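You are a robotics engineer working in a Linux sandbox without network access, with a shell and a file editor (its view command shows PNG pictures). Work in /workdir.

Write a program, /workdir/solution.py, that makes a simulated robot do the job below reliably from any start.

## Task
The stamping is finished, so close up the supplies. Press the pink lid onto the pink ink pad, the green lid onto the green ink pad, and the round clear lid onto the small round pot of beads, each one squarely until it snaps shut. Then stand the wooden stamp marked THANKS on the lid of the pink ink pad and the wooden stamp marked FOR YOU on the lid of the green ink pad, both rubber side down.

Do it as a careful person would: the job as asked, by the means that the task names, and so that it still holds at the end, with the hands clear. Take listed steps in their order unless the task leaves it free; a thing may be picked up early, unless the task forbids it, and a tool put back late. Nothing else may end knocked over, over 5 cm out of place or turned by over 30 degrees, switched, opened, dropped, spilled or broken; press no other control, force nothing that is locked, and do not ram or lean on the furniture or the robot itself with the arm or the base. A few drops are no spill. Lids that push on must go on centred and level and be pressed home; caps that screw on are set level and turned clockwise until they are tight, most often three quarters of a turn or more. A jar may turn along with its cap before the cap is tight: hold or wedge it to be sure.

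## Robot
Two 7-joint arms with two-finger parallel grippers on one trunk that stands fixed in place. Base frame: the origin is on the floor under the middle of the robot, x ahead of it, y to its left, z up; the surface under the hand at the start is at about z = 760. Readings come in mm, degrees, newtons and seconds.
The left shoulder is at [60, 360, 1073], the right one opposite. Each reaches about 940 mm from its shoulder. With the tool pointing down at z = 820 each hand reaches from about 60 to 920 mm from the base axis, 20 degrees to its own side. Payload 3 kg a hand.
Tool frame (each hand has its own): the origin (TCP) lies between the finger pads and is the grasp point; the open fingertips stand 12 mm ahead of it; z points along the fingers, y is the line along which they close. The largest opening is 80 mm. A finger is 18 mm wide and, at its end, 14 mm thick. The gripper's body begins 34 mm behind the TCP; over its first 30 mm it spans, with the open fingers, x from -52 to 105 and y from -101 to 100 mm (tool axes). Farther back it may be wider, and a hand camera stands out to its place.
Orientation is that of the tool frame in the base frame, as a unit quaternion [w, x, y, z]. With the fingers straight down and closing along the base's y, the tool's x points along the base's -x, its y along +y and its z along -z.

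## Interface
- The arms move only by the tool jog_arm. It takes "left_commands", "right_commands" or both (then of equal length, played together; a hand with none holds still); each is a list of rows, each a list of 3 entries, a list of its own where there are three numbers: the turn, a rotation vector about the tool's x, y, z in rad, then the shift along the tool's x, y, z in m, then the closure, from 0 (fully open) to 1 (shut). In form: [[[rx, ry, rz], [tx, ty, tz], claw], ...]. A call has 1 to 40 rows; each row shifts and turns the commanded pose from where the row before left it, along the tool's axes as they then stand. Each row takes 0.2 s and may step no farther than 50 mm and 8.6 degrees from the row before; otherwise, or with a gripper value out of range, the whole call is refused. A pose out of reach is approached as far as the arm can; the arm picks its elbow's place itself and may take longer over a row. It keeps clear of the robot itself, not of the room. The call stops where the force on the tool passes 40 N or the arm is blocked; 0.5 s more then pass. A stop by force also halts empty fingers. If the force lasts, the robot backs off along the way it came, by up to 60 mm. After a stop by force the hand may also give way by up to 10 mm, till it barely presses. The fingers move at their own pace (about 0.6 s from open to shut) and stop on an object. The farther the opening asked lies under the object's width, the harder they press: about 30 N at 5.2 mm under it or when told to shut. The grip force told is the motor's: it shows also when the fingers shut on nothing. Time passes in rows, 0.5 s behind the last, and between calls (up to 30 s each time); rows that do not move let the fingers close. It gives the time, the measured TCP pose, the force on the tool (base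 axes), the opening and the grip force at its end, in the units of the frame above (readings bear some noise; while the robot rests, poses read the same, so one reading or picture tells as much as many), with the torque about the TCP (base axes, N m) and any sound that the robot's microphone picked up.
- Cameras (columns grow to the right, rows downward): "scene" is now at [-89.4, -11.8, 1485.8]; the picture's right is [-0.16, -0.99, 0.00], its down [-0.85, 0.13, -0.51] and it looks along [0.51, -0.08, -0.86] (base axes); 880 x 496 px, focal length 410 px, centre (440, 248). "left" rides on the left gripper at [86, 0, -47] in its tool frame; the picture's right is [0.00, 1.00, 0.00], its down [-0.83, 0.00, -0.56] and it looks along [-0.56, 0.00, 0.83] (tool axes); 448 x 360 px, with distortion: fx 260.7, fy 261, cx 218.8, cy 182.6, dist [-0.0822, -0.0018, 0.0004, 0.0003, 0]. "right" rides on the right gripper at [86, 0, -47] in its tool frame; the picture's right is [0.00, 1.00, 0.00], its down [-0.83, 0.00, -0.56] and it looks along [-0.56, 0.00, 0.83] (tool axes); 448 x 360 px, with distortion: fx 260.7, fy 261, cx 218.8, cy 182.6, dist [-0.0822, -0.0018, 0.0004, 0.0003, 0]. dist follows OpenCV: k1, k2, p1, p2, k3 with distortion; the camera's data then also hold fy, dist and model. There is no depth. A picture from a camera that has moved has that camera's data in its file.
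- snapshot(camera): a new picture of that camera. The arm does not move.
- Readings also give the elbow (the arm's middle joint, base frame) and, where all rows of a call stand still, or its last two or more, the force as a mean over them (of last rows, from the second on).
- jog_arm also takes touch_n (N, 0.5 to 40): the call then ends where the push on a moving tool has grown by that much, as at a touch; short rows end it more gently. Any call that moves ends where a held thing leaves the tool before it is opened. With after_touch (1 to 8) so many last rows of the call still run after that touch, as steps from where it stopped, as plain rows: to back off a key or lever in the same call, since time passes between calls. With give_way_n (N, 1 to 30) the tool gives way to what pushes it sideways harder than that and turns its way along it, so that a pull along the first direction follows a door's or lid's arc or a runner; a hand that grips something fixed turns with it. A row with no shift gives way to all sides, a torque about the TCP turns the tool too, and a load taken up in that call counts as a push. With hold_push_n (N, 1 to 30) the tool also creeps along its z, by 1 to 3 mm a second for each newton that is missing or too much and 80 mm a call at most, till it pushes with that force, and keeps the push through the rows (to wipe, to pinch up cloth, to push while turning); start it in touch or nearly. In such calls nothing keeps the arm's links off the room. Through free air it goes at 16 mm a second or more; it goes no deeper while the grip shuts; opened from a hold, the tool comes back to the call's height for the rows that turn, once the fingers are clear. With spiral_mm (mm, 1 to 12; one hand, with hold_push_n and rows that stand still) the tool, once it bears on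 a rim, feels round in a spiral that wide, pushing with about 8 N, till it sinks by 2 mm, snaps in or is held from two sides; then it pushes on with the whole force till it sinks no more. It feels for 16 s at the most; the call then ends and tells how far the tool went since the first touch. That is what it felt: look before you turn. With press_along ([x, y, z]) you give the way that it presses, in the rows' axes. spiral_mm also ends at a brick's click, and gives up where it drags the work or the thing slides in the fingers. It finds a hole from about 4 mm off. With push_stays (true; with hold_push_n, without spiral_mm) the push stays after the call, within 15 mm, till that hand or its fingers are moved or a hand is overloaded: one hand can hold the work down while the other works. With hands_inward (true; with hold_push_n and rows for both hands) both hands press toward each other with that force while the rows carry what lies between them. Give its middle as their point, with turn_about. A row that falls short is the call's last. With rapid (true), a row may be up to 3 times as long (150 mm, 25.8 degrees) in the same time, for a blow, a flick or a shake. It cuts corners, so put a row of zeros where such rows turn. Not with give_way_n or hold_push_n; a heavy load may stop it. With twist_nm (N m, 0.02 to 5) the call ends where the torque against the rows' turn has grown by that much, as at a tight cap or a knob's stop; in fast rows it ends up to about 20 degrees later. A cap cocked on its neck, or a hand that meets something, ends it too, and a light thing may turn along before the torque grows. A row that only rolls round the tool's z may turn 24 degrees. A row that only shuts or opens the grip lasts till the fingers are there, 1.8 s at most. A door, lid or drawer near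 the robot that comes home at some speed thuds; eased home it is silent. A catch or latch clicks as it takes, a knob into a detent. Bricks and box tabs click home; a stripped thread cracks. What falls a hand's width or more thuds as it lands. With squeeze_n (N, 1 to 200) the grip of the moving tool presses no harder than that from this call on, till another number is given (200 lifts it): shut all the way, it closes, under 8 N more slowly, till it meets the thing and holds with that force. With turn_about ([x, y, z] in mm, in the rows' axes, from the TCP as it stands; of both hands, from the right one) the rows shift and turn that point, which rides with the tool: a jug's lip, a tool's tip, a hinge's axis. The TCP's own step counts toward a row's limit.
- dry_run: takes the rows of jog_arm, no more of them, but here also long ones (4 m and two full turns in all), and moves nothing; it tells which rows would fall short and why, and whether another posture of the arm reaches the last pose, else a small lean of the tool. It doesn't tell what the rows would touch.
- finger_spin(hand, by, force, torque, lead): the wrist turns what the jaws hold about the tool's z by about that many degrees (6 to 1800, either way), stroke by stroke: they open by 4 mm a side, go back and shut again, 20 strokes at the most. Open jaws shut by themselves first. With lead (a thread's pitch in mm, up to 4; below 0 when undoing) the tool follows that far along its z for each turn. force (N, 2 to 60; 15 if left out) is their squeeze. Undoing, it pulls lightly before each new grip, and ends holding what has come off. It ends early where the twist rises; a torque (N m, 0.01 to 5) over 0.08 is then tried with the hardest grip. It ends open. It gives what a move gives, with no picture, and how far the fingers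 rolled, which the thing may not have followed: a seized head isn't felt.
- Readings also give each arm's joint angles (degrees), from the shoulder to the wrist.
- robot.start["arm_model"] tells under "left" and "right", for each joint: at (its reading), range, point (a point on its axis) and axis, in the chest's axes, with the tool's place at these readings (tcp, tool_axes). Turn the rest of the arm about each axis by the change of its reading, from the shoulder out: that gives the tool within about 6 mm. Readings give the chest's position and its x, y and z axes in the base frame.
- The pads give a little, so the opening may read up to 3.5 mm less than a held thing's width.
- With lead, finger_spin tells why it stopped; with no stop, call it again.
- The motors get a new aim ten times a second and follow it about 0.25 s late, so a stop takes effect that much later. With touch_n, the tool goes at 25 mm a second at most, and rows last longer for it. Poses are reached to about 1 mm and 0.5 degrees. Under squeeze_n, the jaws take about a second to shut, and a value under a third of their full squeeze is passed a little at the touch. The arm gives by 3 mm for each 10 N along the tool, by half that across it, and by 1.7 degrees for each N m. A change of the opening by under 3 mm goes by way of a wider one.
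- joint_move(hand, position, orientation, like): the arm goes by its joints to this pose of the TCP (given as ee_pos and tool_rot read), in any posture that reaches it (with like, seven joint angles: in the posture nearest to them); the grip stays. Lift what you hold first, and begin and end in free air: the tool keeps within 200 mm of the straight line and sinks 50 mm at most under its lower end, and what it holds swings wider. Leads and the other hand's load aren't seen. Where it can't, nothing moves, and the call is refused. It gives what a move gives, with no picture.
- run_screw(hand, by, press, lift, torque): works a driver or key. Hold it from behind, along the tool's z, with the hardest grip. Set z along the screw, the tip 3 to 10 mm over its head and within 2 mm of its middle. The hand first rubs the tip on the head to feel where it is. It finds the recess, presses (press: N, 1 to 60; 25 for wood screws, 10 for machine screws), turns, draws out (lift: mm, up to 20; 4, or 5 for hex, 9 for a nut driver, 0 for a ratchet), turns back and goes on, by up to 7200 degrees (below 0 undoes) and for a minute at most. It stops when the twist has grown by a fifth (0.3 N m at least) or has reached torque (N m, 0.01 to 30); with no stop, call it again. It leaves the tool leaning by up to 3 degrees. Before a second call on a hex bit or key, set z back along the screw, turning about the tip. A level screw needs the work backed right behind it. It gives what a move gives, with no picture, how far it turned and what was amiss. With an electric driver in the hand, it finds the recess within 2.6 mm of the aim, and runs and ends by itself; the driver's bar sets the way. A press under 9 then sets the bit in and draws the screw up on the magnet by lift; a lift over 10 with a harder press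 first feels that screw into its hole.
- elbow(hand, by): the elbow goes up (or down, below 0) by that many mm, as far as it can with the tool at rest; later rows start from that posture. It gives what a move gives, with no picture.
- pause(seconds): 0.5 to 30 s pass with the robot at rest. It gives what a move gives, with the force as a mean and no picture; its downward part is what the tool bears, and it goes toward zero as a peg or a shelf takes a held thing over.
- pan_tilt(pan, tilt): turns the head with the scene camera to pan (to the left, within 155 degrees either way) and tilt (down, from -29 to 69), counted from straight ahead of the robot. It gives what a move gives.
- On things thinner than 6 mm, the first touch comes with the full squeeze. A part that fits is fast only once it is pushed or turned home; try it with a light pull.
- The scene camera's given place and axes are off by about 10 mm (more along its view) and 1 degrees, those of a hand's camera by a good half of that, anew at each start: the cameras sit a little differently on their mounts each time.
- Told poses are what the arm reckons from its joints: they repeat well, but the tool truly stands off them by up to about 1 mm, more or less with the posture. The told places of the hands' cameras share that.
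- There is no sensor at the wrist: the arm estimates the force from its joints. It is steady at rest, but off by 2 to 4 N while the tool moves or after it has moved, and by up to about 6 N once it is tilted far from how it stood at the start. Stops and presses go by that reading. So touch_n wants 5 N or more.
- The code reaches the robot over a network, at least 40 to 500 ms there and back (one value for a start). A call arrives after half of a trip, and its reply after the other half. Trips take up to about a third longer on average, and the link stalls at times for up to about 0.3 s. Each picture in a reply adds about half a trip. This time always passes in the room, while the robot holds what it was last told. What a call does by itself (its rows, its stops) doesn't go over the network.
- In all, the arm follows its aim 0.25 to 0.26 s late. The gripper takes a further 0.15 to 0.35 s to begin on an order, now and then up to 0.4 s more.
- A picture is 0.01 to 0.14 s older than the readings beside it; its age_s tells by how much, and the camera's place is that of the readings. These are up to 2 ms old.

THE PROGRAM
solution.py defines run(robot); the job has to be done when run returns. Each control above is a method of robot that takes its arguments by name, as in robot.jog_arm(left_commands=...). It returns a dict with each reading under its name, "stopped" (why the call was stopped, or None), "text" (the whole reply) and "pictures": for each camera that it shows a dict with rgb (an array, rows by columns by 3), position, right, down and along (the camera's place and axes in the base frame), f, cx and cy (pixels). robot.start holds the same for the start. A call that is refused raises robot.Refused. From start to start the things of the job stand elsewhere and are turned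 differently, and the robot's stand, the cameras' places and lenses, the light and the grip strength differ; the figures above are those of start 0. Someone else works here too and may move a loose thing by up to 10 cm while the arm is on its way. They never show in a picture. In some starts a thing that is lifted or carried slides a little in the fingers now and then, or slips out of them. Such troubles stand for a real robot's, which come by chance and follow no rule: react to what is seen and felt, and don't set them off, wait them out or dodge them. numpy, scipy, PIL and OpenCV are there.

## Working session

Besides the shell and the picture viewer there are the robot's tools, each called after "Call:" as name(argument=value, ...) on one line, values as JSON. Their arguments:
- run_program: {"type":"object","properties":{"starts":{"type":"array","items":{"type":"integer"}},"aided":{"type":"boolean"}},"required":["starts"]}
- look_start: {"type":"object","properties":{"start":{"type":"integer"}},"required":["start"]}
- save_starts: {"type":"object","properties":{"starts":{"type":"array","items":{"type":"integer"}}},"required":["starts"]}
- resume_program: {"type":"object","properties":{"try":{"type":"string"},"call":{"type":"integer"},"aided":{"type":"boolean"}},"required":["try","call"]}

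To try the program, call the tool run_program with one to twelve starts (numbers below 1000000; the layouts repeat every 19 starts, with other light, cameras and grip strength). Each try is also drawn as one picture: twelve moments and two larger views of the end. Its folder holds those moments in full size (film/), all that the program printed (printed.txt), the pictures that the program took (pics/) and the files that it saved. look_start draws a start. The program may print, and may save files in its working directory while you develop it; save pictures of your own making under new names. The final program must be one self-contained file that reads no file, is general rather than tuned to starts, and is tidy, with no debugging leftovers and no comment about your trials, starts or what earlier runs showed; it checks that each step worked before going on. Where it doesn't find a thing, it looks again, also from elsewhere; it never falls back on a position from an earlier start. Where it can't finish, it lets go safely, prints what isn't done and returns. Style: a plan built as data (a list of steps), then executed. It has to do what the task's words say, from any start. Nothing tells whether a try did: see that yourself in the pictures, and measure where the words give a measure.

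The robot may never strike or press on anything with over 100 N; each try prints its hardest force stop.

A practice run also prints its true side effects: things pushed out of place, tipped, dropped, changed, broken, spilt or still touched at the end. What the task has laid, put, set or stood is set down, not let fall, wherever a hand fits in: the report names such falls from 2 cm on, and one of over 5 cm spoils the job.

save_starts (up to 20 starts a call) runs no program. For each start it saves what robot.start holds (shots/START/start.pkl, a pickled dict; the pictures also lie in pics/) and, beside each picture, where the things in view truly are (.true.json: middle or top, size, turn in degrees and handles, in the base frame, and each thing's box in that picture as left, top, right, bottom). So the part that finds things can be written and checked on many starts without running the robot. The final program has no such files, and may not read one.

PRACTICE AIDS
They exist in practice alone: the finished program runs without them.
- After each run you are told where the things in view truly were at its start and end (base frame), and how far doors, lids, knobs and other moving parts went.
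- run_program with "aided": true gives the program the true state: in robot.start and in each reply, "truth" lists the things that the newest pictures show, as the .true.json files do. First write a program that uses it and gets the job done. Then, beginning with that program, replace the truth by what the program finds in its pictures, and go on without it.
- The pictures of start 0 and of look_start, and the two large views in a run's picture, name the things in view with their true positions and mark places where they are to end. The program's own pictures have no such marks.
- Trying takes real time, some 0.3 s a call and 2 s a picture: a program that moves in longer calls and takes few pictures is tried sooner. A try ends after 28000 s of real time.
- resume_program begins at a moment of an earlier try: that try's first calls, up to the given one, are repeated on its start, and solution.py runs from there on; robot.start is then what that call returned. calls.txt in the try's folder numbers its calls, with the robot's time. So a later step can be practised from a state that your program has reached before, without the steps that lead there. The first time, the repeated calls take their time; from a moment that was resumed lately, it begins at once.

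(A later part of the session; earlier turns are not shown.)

```bash
cd /workdir/dev; ls; wc -l a_vision.py b_robot.py c_debug.py; cat build.sh; cat a_vision.py
```

```text
a_vision.py
a_vision_v1.py
b_robot.py
b_robot_v1.py
build.sh
c_debug.py
cal.pkl
data.py
lib0.py
lib1.py
mont.py
p0.py
sol.py
t1.py
t2.py
t3.py
t4.py
t5.py
t6.py
t7.py
t8.py
vv.py
  537 a_vision.py
  527 b_robot.py
   59 c_debug.py
 1123 total
#!/bin/sh
cd /workdir/dev; cat a_vision.py b_robot.py > sol.py
if [ "$1" = final ]; then cp sol.py ../solution.py; else cat sol.py c_debug.py > ../solution.py; fi
python -c "import sol"
"""Close the two ink pads and the bead pot, then stand each stamp on its pad.

Lengths are in mm and angles in degrees. Poses are 4 x 4 matrices; a thing's own
frame has its origin in the middle of its underside, x along its length and z up.
"""
from contextlib import suppress
from dataclasses import dataclass
from functools import lru_cache
from itertools import product
from operator import itemgetter

import cv2
import numpy as np
from numpy.linalg import inv, norm
from scipy.ndimage import gaussian_filter1d, map_coordinates
from scipy.optimize import least_squares, minimize
from scipy.spatial.transform import Rotation

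# (action, the thing that is moved, the thing that it goes on)
PLAN = [
    ("close", "pink lid", "pink pad"),
    ("close", "green lid", "green pad"),
    ("close", "clear lid", "bead pot"),
    ("stand", "THANKS stamp", "pink lid"),
    ("stand", "FOR YOU stamp", "green lid"),
]


@dataclass(frozen=True)
class Label:
    """Dark print on a light field on the top of a thing."""
    text: str
    text_size: tuple
    field: tuple
    offset: float = 0.0      # of the field's middle, along the thing's y
    border: tuple = None


@dataclass(frozen=True)
class Shape:
    kind: str
    length: float
    width: float
    height: float
    seat: float = 0.0        # height of the underside of what belongs on it
    tint: int = 0            # +1 pink, -1 green
    label: Label = None
    rubber: tuple = (0, 0, -1)       # which way a stamp's rubber faces

    @property
    def round(self):
        return self.kind in ("pot", "cap")


SHAPES = {
    "pink lid": Shape("lid", 90, 60, 8, seat=8, tint=1),
    "green lid": Shape("lid", 90, 60, 8, seat=8, tint=-1),
    "pink pad": Shape("pad", 90, 60, 14, seat=9, tint=1),
    "green pad": Shape("pad", 90, 60, 14, seat=9, tint=-1),
    "bead pot": Shape("pot", 59, 59, 26, seat=21),
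    "clear lid": Shape("cap", 63, 63, 7.3, label=Label("BEADS", (25.8, 5.6), (30, 8), offset=10.3)),
    "THANKS stamp": Shape("stamp", 50, 28, 26, label=Label("THANKS", (32, 5.9), (47, 25), border=(44.5, 23.3))),
    "FOR YOU stamp": Shape("stamp", 50, 28, 26, label=Label("FOR YOU", (34, 5.9), (47, 25), border=(44.5, 23.3))),
}
FALLEN = {                   # a stamp whose label doesn't show; the rubber faces along x, or up
    "on its side": Shape("fallen", 26, 50, 28, rubber=(1, 0, 0)),
    "on its end": Shape("fallen", 26, 28, 50, rubber=(1, 0, 0)),
    "on its back": Shape("fallen", 28, 50, 26, rubber=(0, 0, 1)),
}
FELT = (77.6, 47.6, 2.5)     # the inked part of a pad, and how far it stands out of the tray
POT_BORE = 28.1              # inner radius of the pot's rim
# By kind: the hand's turns against the thing, its shifts from the middle, the thing's turns against its base.
GRIPS = {
    "lid": ((0, 180), (0, -8, 8, -16, 16, -24, 24), (0, 180)),
    "cap": ((-130, -110, -90, -70, -50), (0,), range(0, 360, 30)),      # clear of its tab
    "stamp": ((0, 180, 90, 270), (0, -6, 6), (0, 180)),
}
GRIP_HEIGHT = {"lid": 13.3, "cap": 13.3, "stamp": 18}      # of the TCP over the thing's underside
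DESK = 760.0
AREA = ((300, 820), (-660, 660))      # the part of the desk that is searched


# ---------------------------------------------------------------- geometry

def frame(position=(0, 0, 0), yaw=0.0, pitch=0.0, roll=0.0):
    pose = np.eye(4)
    pose[:3, :3] = Rotation.from_euler("ZYX", (yaw, pitch, roll), degrees=True).as_matrix()
    pose[:3, 3] = position
    return pose


def nudged(pose, change):
    """The pose, shifted and turned in its own axes by (x, y, z, yaw, pitch, roll)."""
    return pose @ frame(change[:3], *change[3:])


def apply(pose, points):
    return np.asarray(points, float) @ pose[:3, :3].T + pose[:3, 3]


def yaw_of(pose):
    return np.degrees(np.arctan2(pose[1, 0], pose[0, 0]))


def tilt_of(pose):
    return np.degrees(np.arccos(min(pose[2, 2], 1.0)))


def lies_flat(pose):
    return pose[2, 3] < DESK + 6 and tilt_of(pose) < 4


def heading(yaw):
    return np.stack([np.cos(np.radians(yaw)), np.sin(np.radians(yaw))], -1)


def wrap(angle, period=360.0):
    return (angle + period / 2) % period - period / 2


def gap(shape, pose, points):
    """Distances, seen from above, from points (x, y) to a thing's outline; below 0 inside."""
    local = np.abs((np.asarray(points, float) - pose[:2, 3]) @ pose[:2, :2])
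    if shape.round:
        return norm(local, axis=-1) - shape.width / 2
    beyond = local - (shape.length / 2, shape.width / 2)
    return norm(np.maximum(beyond, 0), axis=-1) + np.minimum(beyond.max(-1), 0)


# ---------------------------------------------------------------- pictures

def blur(image, sigma):
    return cv2.GaussianBlur(image.astype(np.float32), (0, 0), sigma)


class View:
    """A picture with its camera's pose, its colours scaled so that the desk is white."""

    def __init__(self, picture, pose, hidden=()):
        self.pose = pose
        self.focal = np.array([picture["f"], picture.get("fy", picture["f"])])
        self.centre = np.array([picture["cx"], picture["cy"]])
        self.dist = np.asarray(picture.get("dist", np.zeros(5)), float)
        rgb = np.asarray(picture["rgb"], np.float32)
        paleness = rgb.min(2)
        rgb = rgb / np.maximum(np.median(rgb[paleness >= np.percentile(paleness, 60)], 0), 1)
        red, green, blue = cv2.split(rgb)
        self.grey = (red + green + blue) / 3
        self.magenta = (red + blue) / 2 - green
        self.yellow = green - blue
        self.clear = np.ones(self.grey.shape, np.float32)
        for corners in hidden:
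            self.hide(corners)

    def hide(self, corners):
        """Ignore what lies behind the solid with these corners."""
        cv2.fillConvexPoly(self.clear, cv2.convexHull(self.project(corners).astype(np.int32)), 0)

    def project(self, points, pose=None):
        local = apply(inv(self.pose if pose is None else pose), points)
        depth = np.maximum(local[..., 2], 5.0)
        x, y = local[..., 0] / depth, local[..., 1] / depth
        k1, k2, p1, p2, k3 = self.dist
        r2 = np.minimum(x * x + y * y, 2.5)
        radial = 1 + r2 * (k1 + r2 * (k2 + r2 * k3))
        bent = [x * radial + 2 * p1 * x * y + p2 * (r2 + 2 * x * x),
                y * radial + 2 * p2 * x * y + p1 * (r2 + 2 * y * y)]
        return self.centre + self.focal * np.stack(bent, -1)

    def sample(self, image, points):
        pixels = self.project(points)
        return map_coordinates(image, [pixels[..., 1], pixels[..., 0]], output=float, order=1)

    def sees(self, points):
        return self.sample(self.clear, points) > 0.99

    def pixel_size(self, point):
        return max(apply(inv(self.pose), point)[2], 20.0) / self.focal[0]

    def is_near(self, pose):
        """Whether a thing shows large enough for its tilt to be told."""
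        return self.pixel_size(pose[:3, 3]) < 0.8


def lattice(size, pitch):
    """Points that cover a rectangle about the origin, as rows (y falling) and columns (x rising)."""
    xs, ys = ((np.arange(round(side / pitch)) - (round(side / pitch) - 1) / 2) * pitch for side in size)
    x, y = np.meshgrid(xs, -ys)
    return np.dstack([x, y, np.zeros_like(x)])


class Chart:
    """What a view shows of a level plane, redrawn as from above at 1 mm a pixel."""

    def __init__(self, view, height, area):
        points = lattice(np.ptp(area, axis=1), 1.0) + (*np.mean(area, axis=1), DESK + height)
        self.xy = points[..., :2]
        self.seen = view.sees(points)
        self.grey = view.sample(view.grey, points)
        level = blur(self.grey, 1) + 0.05
        self.magenta = blur(view.sample(view.magenta, points), 1) / level
        self.yellow = blur(view.sample(view.yellow, points), 1) / level

    def peaks(self, score, least, count):
        """The places of the highest separate peaks of a score, with their values."""
        score = np.where(self.seen, score, 0).astype(np.float32)
        for _ in range(count):
            _, value, _, (column, row) = cv2.minMaxLoc(score)
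            if value < least:
                return
            yield self.xy[row, column], value
            cv2.circle(score, (column, row), 26, 0, -1)


def ring_mean(image, inner, outer):
    """The mean of a chart's image over a ring about each pixel."""
    radius = norm(lattice((2 * int(outer) + 3,) * 2, 1.0), axis=-1)
    kernel = ((radius >= inner) & (radius <= outer)).astype(np.float32)
    return cv2.filter2D(image.astype(np.float32), -1, kernel / kernel.sum(), borderType=cv2.BORDER_CONSTANT)


# ---------------------------------------------------------------- fitting shapes to pictures

# How far (x, y, z, yaw, pitch, roll) may be expected to differ from a first guess.
AS_HIGH = (30, 30, 0.001, 30, 0.001, 0.001)
ABOUT_AS_HIGH = (30, 30, 2, 30, 0.001, 0.001)
LEVEL = (30, 30, 30, 30, 0.001, 0.001)
ANYHOW = (30, 30, 30, 30, 3, 3)
IN_HAND = (10, 10, 10, 10, 1, 0.3)


def outline(shape, eye):
    """Points on the edge that shows best from the eye (in the thing's frame), with outward normals."""
    if shape.round:
        normals = np.c_[heading(np.arange(0, 360, 4) - 43.0), np.zeros(90)]
        return normals * POT_BORE + (0, 0, shape.height), normals
    length, width, side = FELT if shape.kind == "pad" else (shape.length, shape.width, 0)
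    half = np.array([length - 0.5, width - 0.5, 0]) / 2       # blur eats a little of a coloured patch
    points, normals = [], []
    for normal in np.array([(1, 0, 0), (0, 1, 0), (-1, 0, 0), (0, -1, 0)], float):
        along = np.cross((0, 0, 1), normal)
        faces_eye = (eye - normal * half) @ normal > 0
        for share in np.linspace(-0.9, 0.9, 24):
            points.append((normal + share * along) * half + (0, 0, shape.height - side * faces_eye))
            normals.append(normal)
    return np.array(points), np.array(normals)


@dataclass
class Edges:
    points: np.ndarray       # on the thing's outline, in its frame
    normals: np.ndarray
    pixels: np.ndarray       # where the picture shows the edge
    across: np.ndarray       # the edge's normals in the picture

    def misfit(self, view, pose, camera=None):
        return ((view.project(apply(pose, self.points), camera) - self.pixels) * self.across).sum(1)


def trace_edges(view, shape, pose, reach):
    """Search across the expected outline, as far as reach, for the real one."""
    points, normals = outline(shape, apply(inv(pose), view.pose[:3, 3]))
    steps = np.arange(-reach - 1.5, reach + 1.55, 0.1)
    rays = apply(pose, points[:, None] + steps[:, None] * normals[:, None])
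    image = -np.log(view.grey + 0.3) if shape.round else view.magenta * shape.tint
    slope = -10 * gaussian_filter1d(view.sample(image, rays), 4, axis=1, order=1)
    seen = cv2.erode(view.sees(rays).astype(np.uint8), np.ones((1, 25), np.uint8)) > 0
    slope = np.where(seen & (np.abs(steps) <= reach), slope, 0)
    keep = (slope.max(1) > 0.008) & seen[:, len(steps) // 2]
    spots = rays[np.arange(len(rays)), slope.argmax(1)][keep]
    pixels = view.project(spots)
    along = view.project(spots + np.cross((0, 0, 1), normals[keep]) @ pose[:3, :3].T) - pixels
    across = along[:, ::-1] * (1, -1) / norm(along, axis=1, keepdims=True)
    return Edges(points[keep], normals[keep], pixels, across)


def fit_outline(view, shape, guess, freedom, reaches):
    """The pose at which a lid's, pad's or pot's outline matches the picture, or None."""
    change = np.zeros(6)
    for reach in reaches:
        edges = trace_edges(view, shape, nudged(guess, change), reach)
        if len(edges.points) < 25:
            return None
        change = least_squares(lambda c: np.r_[edges.misfit(view, nudged(guess, c)), c / freedom],
                               change, loss="soft_l1", f_scale=0.5, x_scale=freedom, max_nfev=25).x
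    pose = nudged(guess, change)
    good = np.abs(edges.misfit(view, pose)) < max(1.5, 0.9 / view.pixel_size(pose[:3, 3]))
    held_both_ways = np.abs(edges.normals[good, :2]).sum(0).min() >= 8
    if good.mean() < 0.65 or not held_both_ways:
        return None
    inside = apply(pose, edges.points - 4 * edges.normals)
    if shape.tint and np.median(shape.tint * view.sample(view.magenta / (view.grey + 0.05), inside)) < 0.08:
        return None
    return pose


def fit_mount(shots, lid):
    """The nudge of the camera that makes all (view, edges) of one lid agree, and the misfit left, in pixels."""
    def misfits(values):
        pose = lid @ frame((*values[6:8], 0), values[8])
        return [edges.misfit(view, pose, nudged(view.pose, values[:6])) + values[9] for view, edges in shots]

    spread = (15, 15, 15, 1, 1, 1, 50, 50, 20, 0.1)
    values = least_squares(lambda v: np.concatenate([*misfits(v), v / spread]), np.zeros(10),
                           loss="soft_l1", f_scale=0.5, x_scale=spread).x
    return values[:6], max(np.median(np.abs(misfit)) for misfit in misfits(values))


def fit_pot(view, shape, guess):
    """Settle on the rim, rather than on the edge of the heap of beads, and fit it."""
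    points, normals = outline(shape, None)
    shifts = lattice((24, 24), 0.5).reshape(-1, 1, 3)
    image = np.log(view.grey + 0.3)
    step = max(0.6, view.pixel_size(guess[:3, 3]))
    rise = (view.sample(image, apply(guess, shifts + points + step * normals))
            - view.sample(image, apply(guess, shifts + points - step * normals)))
    guess = guess @ frame(shifts[np.clip(rise, -0.06, 0.06).sum(1).argmax(), 0])
    pose = fit_outline(view, shape, guess, AS_HIGH, (2 * step, 1.5 * step))
    if pose is None:
        return None
    beads, desk = (np.median(view.sample(view.grey, apply(pose, points + out * normals))) for out in (-14, 10))
    colour = view.sample(np.hypot(view.magenta, view.yellow) / (view.grey + 0.05), apply(pose, points + normals))
    return pose if beads < 0.7 * desk and np.percentile(colour, 75) < 0.16 else None


@lru_cache(maxsize=None)
def label_print(label):
    """The label as a picture of 0.1 mm a pixel: 1 where it is light, 0 on the print."""
    sheet = np.zeros((200, 900), np.uint8)
    cv2.putText(sheet, label.text, (30, 150), cv2.FONT_HERSHEY_SIMPLEX, 4.5, 255, 19)
    left, top, width, height = cv2.boundingRect(sheet)
    ink = np.zeros((round(label.field[1] * 10), round(label.field[0] * 10)), np.uint8)
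    middle = np.array(ink.shape[::-1]) // 2
    half = np.round(np.array(label.text_size) * 5).astype(int)
    (x0, y0), (x1, y1) = middle - half, middle + half
    ink[y0:y1, x0:x1] = cv2.resize(sheet[top:top + height, left:left + width], (x1 - x0, y1 - y0))
    if label.border:
        half = np.round(np.array(label.border) * 5).astype(int)
        cv2.rectangle(ink, (middle - half).tolist(), (middle + half).tolist(), 255, 5)
    return 1 - ink.astype(np.float32) / 255


def label_pattern(view, shape, pose, pitch):
    """The label as sharp as this view shows it, and its pose in the thing's frame."""
    place = frame((0, shape.label.offset, shape.height))
    sigma = 10 * view.pixel_size((pose @ place)[:3, 3])
    size = tuple(round(side / pitch) for side in shape.label.field)
    return cv2.resize(blur(label_print(shape.label), sigma), size, interpolation=cv2.INTER_AREA), place


def fit_label(view, shape, guess, freedom, reach, turns=(0,)):
    """Find a thing's label within reach of the guess. Gives how alike it looks (to 1), and the pose."""
    pattern, place = label_pattern(view, shape, guess, 0.5)
    patch = view.sample(view.grey, apply(guess, lattice((110, 110), 0.5) + (0, 0, shape.height))).astype(np.float32)
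    window = apply(place, lattice(np.add(shape.label.field, 2 * reach), 0.5))
    matches = []
    for turn in turns:
        turned = guess @ frame(yaw=turn)
        cells = apply(frame(yaw=turn), window)[..., :2] * (2, -2) + (len(patch) - 1) / 2
        match = cv2.matchTemplate(cv2.remap(patch, cells.astype(np.float32), None, cv2.INTER_LINEAR),
                                  pattern, cv2.TM_CCOEFF_NORMED)
        _, likeness, _, (column, row) = cv2.minMaxLoc(match)
        matches.append((likeness, turned @ frame((column / 2 - reach, reach - row / 2, 0))))
    start = max(matches, key=lambda match: match[0])[1]

    pattern, _ = label_pattern(view, shape, guess, 0.4)
    points = lattice(shape.label.field, 0.4).reshape(-1, 3)
    shading = np.linalg.qr(points + (0, 0, 1))[0]

    def contrast(values):
        values = values - shading @ (shading.T @ values)
        return values / (norm(values) + 1e-9)

    def misfit(change):
        return contrast(view.sample(view.grey, apply(nudged(start, change) @ place, points))) - wanted

    wanted = contrast(pattern.ravel())
    change = least_squares(lambda c: np.r_[40 * misfit(c), c / freedom], np.zeros(6), x_scale=freedom, max_nfev=20).x
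    pose = nudged(start, change)
    in_sight = view.sees(apply(pose @ place, points)).mean() > 0.8
    return (1 - norm(misfit(change)) ** 2 / 2) * in_sight, pose


def find_label(view, shape, guess, reach):
    """Like fit_label, for a thing that may be turned any way, and may lean."""
    likeness, pose = fit_label(view, shape, guess, ABOUT_AS_HIGH, reach, range(0, 360, 6))
    if likeness > 0.45 and view.is_near(guess):
        leaning = fit_label(view, shape, pose, ANYHOW, 1)
        if leaning[0] > likeness + 0.04 and tilt_of(leaning[1]) < 40 and -5 < leaning[1][2, 3] - DESK < 35:
            return leaning
    return likeness, pose


@lru_cache(maxsize=None)
def stamp_surface(shape):
    """Points all over a stamp, their normals, and which of them are on the rubber."""
    size = np.array([shape.length, shape.width, shape.height])
    points, normals = [], []
    for axis, side in product(range(3), (-1, 1)):
        face = lattice(np.roll(size, 2 - axis)[:2], 2.0).reshape(-1, 3) + (0, 0, side * size[axis] / 2)
        points.append(np.roll(face, axis - 2, axis=1))
        normals.append(np.tile(side * np.eye(3)[axis], (len(face), 1)))
    points = np.concatenate(points)
    return points + (0, 0, shape.height / 2), np.concatenate(normals), points @ shape.rubber > 9


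def fit_block(view, shape, guess, turns=(0,)):
    """Lay a stamp's wood and rubber over their colours. Gives the pixels explained, their share, and the pose."""
    magenta, yellow = (blur(image / (view.grey + 0.05), 1) for image in (view.magenta, view.yellow))
    red = np.clip(np.minimum(magenta - 0.16, yellow + 0.08) / 0.08, -1, 1)
    wood = np.clip(np.minimum(0.16 - magenta, yellow - 0.14) / 0.08, -1, 1)
    wood[magenta < -0.2] = -1
    points, normals, on_rubber = stamp_surface(shape)

    def cover(change):
        pose = guess @ frame((*change[:2], 0), change[2])
        rays = apply(inv(pose), view.pose[:3, 3]) - points
        pixels = 4 * view.focal[0] ** 2 * np.maximum((rays * normals).sum(1), 0) / norm(rays, axis=1) ** 3
        agreement = sum(view.sample(image, apply(pose, points[part])) @ pixels[part]
                        for image, part in ((red, on_rubber & (pixels > 0)), (wood, ~on_rubber & (pixels > 0))))
        return agreement, pixels.sum()

    starts = sorted(product((-5, 0, 5), (-5, 0, 5), turns), key=lambda start: -cover(start)[0])[:3]
    fits = [minimize(lambda c: -cover(c)[0], start, method="Nelder-Mead", tol=0.3,
                     options={"initial_simplex": start + np.eye(4, 3) * (4, 4, 12)}) for start in starts]
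    best = min(fits, key=lambda fit: fit.fun)
    return -best.fun, -best.fun / cover(best.x)[1], guess @ frame((*best.x[:2], 0), best.x[2])


# ---------------------------------------------------------------- finding things
# Each finder yields (name, merit, pose) for what it finds of its kind within an area.

def readings_of_patch(view, chart, contour):
    """What a coloured patch may be: (kind, middle, yaw), by its outline and by any lettering in it."""
    middle, (length, width), yaw = cv2.minAreaRect(chart.xy[contour[:, 0, 1], contour[:, 0, 0]].astype(np.float32))
    if length < width:
        length, width, yaw = width, length, yaw + 90
    if not (64 < length < 200 and 38 < width < 150):
        return
    inside = cv2.drawContours(np.zeros(chart.grey.shape, np.uint8), [contour], 0, 1, -1)
    if length < 110 and width < 75 and cv2.contourArea(cv2.convexHull(contour)) > 0.8 * length * width:
        face = apply(frame((*middle, DESK + 11), yaw), lattice((0.7 * length, 0.6 * width), 1.0))
        shade = blur(view.sample(view.grey, face), 0.8)
        if view.sees(face).all():
            yield "lid" if np.std(shade - blur(shade, 5)) > 0.035 * np.mean(shade) else "pad", middle, yaw
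    inside = cv2.erode(inside, np.ones((13, 13), np.uint8)) > 0
    if inside.sum() > 3000:
        letters = chart.xy[inside & (blur(chart.grey, 0.8) > 1.2 * np.percentile(chart.grey[inside], 65))]
        if len(letters) > 60:
            along = np.linalg.eigh(np.cov(letters.T))[1][:, 1]
            yield "lid", letters.mean(0), np.degrees(np.arctan2(along[1], along[0]))


def find_lids_and_pads(view, area):
    chart = Chart(view, 11, area)
    for colour, tint in (("pink", 1), ("green", -1)):
        mask = ((chart.magenta * tint > (0.25 if tint > 0 else 0.12)) & chart.seen).astype(np.uint8)
        mask = cv2.morphologyEx(mask, cv2.MORPH_OPEN, np.ones((3, 3), np.uint8))
        for contour in cv2.findContours(mask, cv2.RETR_EXTERNAL, cv2.CHAIN_APPROX_NONE)[0]:
            for kind, middle, yaw in readings_of_patch(view, chart, contour):
                guess = frame((*middle, DESK), yaw)
                freedom = ANYHOW if kind == "lid" and view.is_near(guess) else LEVEL
                pose = fit_outline(view, SHAPES[f"{colour} {kind}"], guess, freedom, (12, 6, 3, 2))
                if pose is not None and -25 < pose[2, 3] - DESK < 45:
                    yield f"{colour} {kind}", 1 / view.pixel_size(pose[:3, 3]), pose
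                    break


def find_pot(view, area):
    chart = Chart(view, 20, area)
    dark = (chart.grey < 0.75 * ring_mean(chart.grey, 0, 60) / (ring_mean(chart.grey > 0, 0, 60) + 0.01)) & chart.seen
    pink = ring_mean(dark & (chart.magenta > 0.1) & (chart.yellow < 0.05), 0, 22)
    gold = ring_mean(dark & (chart.yellow > 0.15), 0, 22)
    score = np.minimum(np.minimum(pink, gold) / 0.08, 1) * (ring_mean(dark, 0, 22) - ring_mean(dark, 36, 42))
    for middle, merit in chart.peaks(score, 0.55, 3):
        pose = fit_pot(view, SHAPES["bead pot"], frame((*middle, DESK)))
        if pose is not None:
            yield "bead pot", merit, pose


def find_clear_lid(view, area):
    shape = SHAPES["clear lid"]
    for raised in (0, 10, SHAPES["bead pot"].seat):
        chart = Chart(view, shape.height + raised, area)
        shade = np.log(blur(chart.grey, 0.8) + 0.05)
        ridge = cv2.morphologyEx(shade, cv2.MORPH_TOPHAT, cv2.getStructuringElement(cv2.MORPH_ELLIPSE, (11, 11)))
        ridge = np.minimum(ridge / 0.08, 1) * chart.seen
        ring = ring_mean(ridge, 27, 30) - (ring_mean(ridge, 21, 24) + ring_mean(ridge, 33, 36)) / 2
        window = ring_mean(shade, 27, 30) - ring_mean(shade, 21, 24)
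        for middle, merit in chart.peaks(ring + np.clip(window, 0, 0.2), 0.35, 3):
            likeness, pose = find_label(view, shape, frame((*middle, DESK + raised)), 5)
            if likeness > 0.75:
                yield "clear lid", likeness * merit, pose


def wood_on_desk(chart):
    """Wood-coloured pixels, without the floor beyond the desk's edge."""
    bare = (np.abs(chart.yellow) < 0.1) & (chart.grey > 0.5) & chart.seen
    bare = cv2.morphologyEx(bare.astype(np.uint8), cv2.MORPH_OPEN, np.ones((9, 9), np.uint8))
    desk = np.zeros_like(bare)
    patches = cv2.findContours(bare, cv2.RETR_EXTERNAL, cv2.CHAIN_APPROX_SIMPLE)[0]
    if patches:
        cv2.fillConvexPoly(desk, cv2.convexHull(max(patches, key=cv2.contourArea)), 1)
    return (chart.yellow > 0.15) & (desk > 0) & chart.seen


def find_stamps(view, area):
    names = [name for name, shape in SHAPES.items() if shape.kind == "stamp"]
    chart = Chart(view, 20, area)
    wood = wood_on_desk(chart) * np.minimum(chart.grey + 0.3, 0.8)
    eye = view.pose[:3, 3]
    for middle, _ in chart.peaks(ring_mean(wood, 0, 18) - ring_mean(wood, 36, 44), 0.2, 4):
        guesses = [frame((*middle + (eye[:2] - middle) * raised / (eye[2] - DESK - 20), DESK + raised))
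                   for raised in (0, 17)]       # on the desk, or on a closed pad
        likeness, pose, name = max(((*find_label(view, SHAPES[name], guess, 14), name)
                                    for name, guess in product(names, guesses)), key=itemgetter(0))
        if likeness > 0.75:
            yield name, likeness, pose
            continue
        postures = {**FALLEN, "upright": SHAPES[name]}
        _, share, pose, posture = max(((*fit_block(view, shape, guess, range(0, 360, 30)), posture)
                                       for (posture, shape), guess in product(postures.items(), guesses)),
                                      key=itemgetter(0))
        print('(%.2f %s %.2f)' % (likeness, posture, share), end='')
        if posture in FALLEN and share > 0.5:
            yield posture, share, pose


FINDERS = {"lid": find_lids_and_pads, "pad": find_lids_and_pads, "pot": find_pot,
           "cap": find_clear_lid, "stamp": find_stamps}


def finger_solids(tool, opening):
    """The corners of two solids that enclose the fingers."""
    corners = [(x, opening / 2 + out, z) for x in (-12, 12)
               for out, z in ((-2, 14), (17, 14), (-2, -14), (42, -14), (42, -30), (10, -30))]
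    return [apply(tool, np.multiply(corners, (1, side, 1))) for side in (-1, 1)]
```

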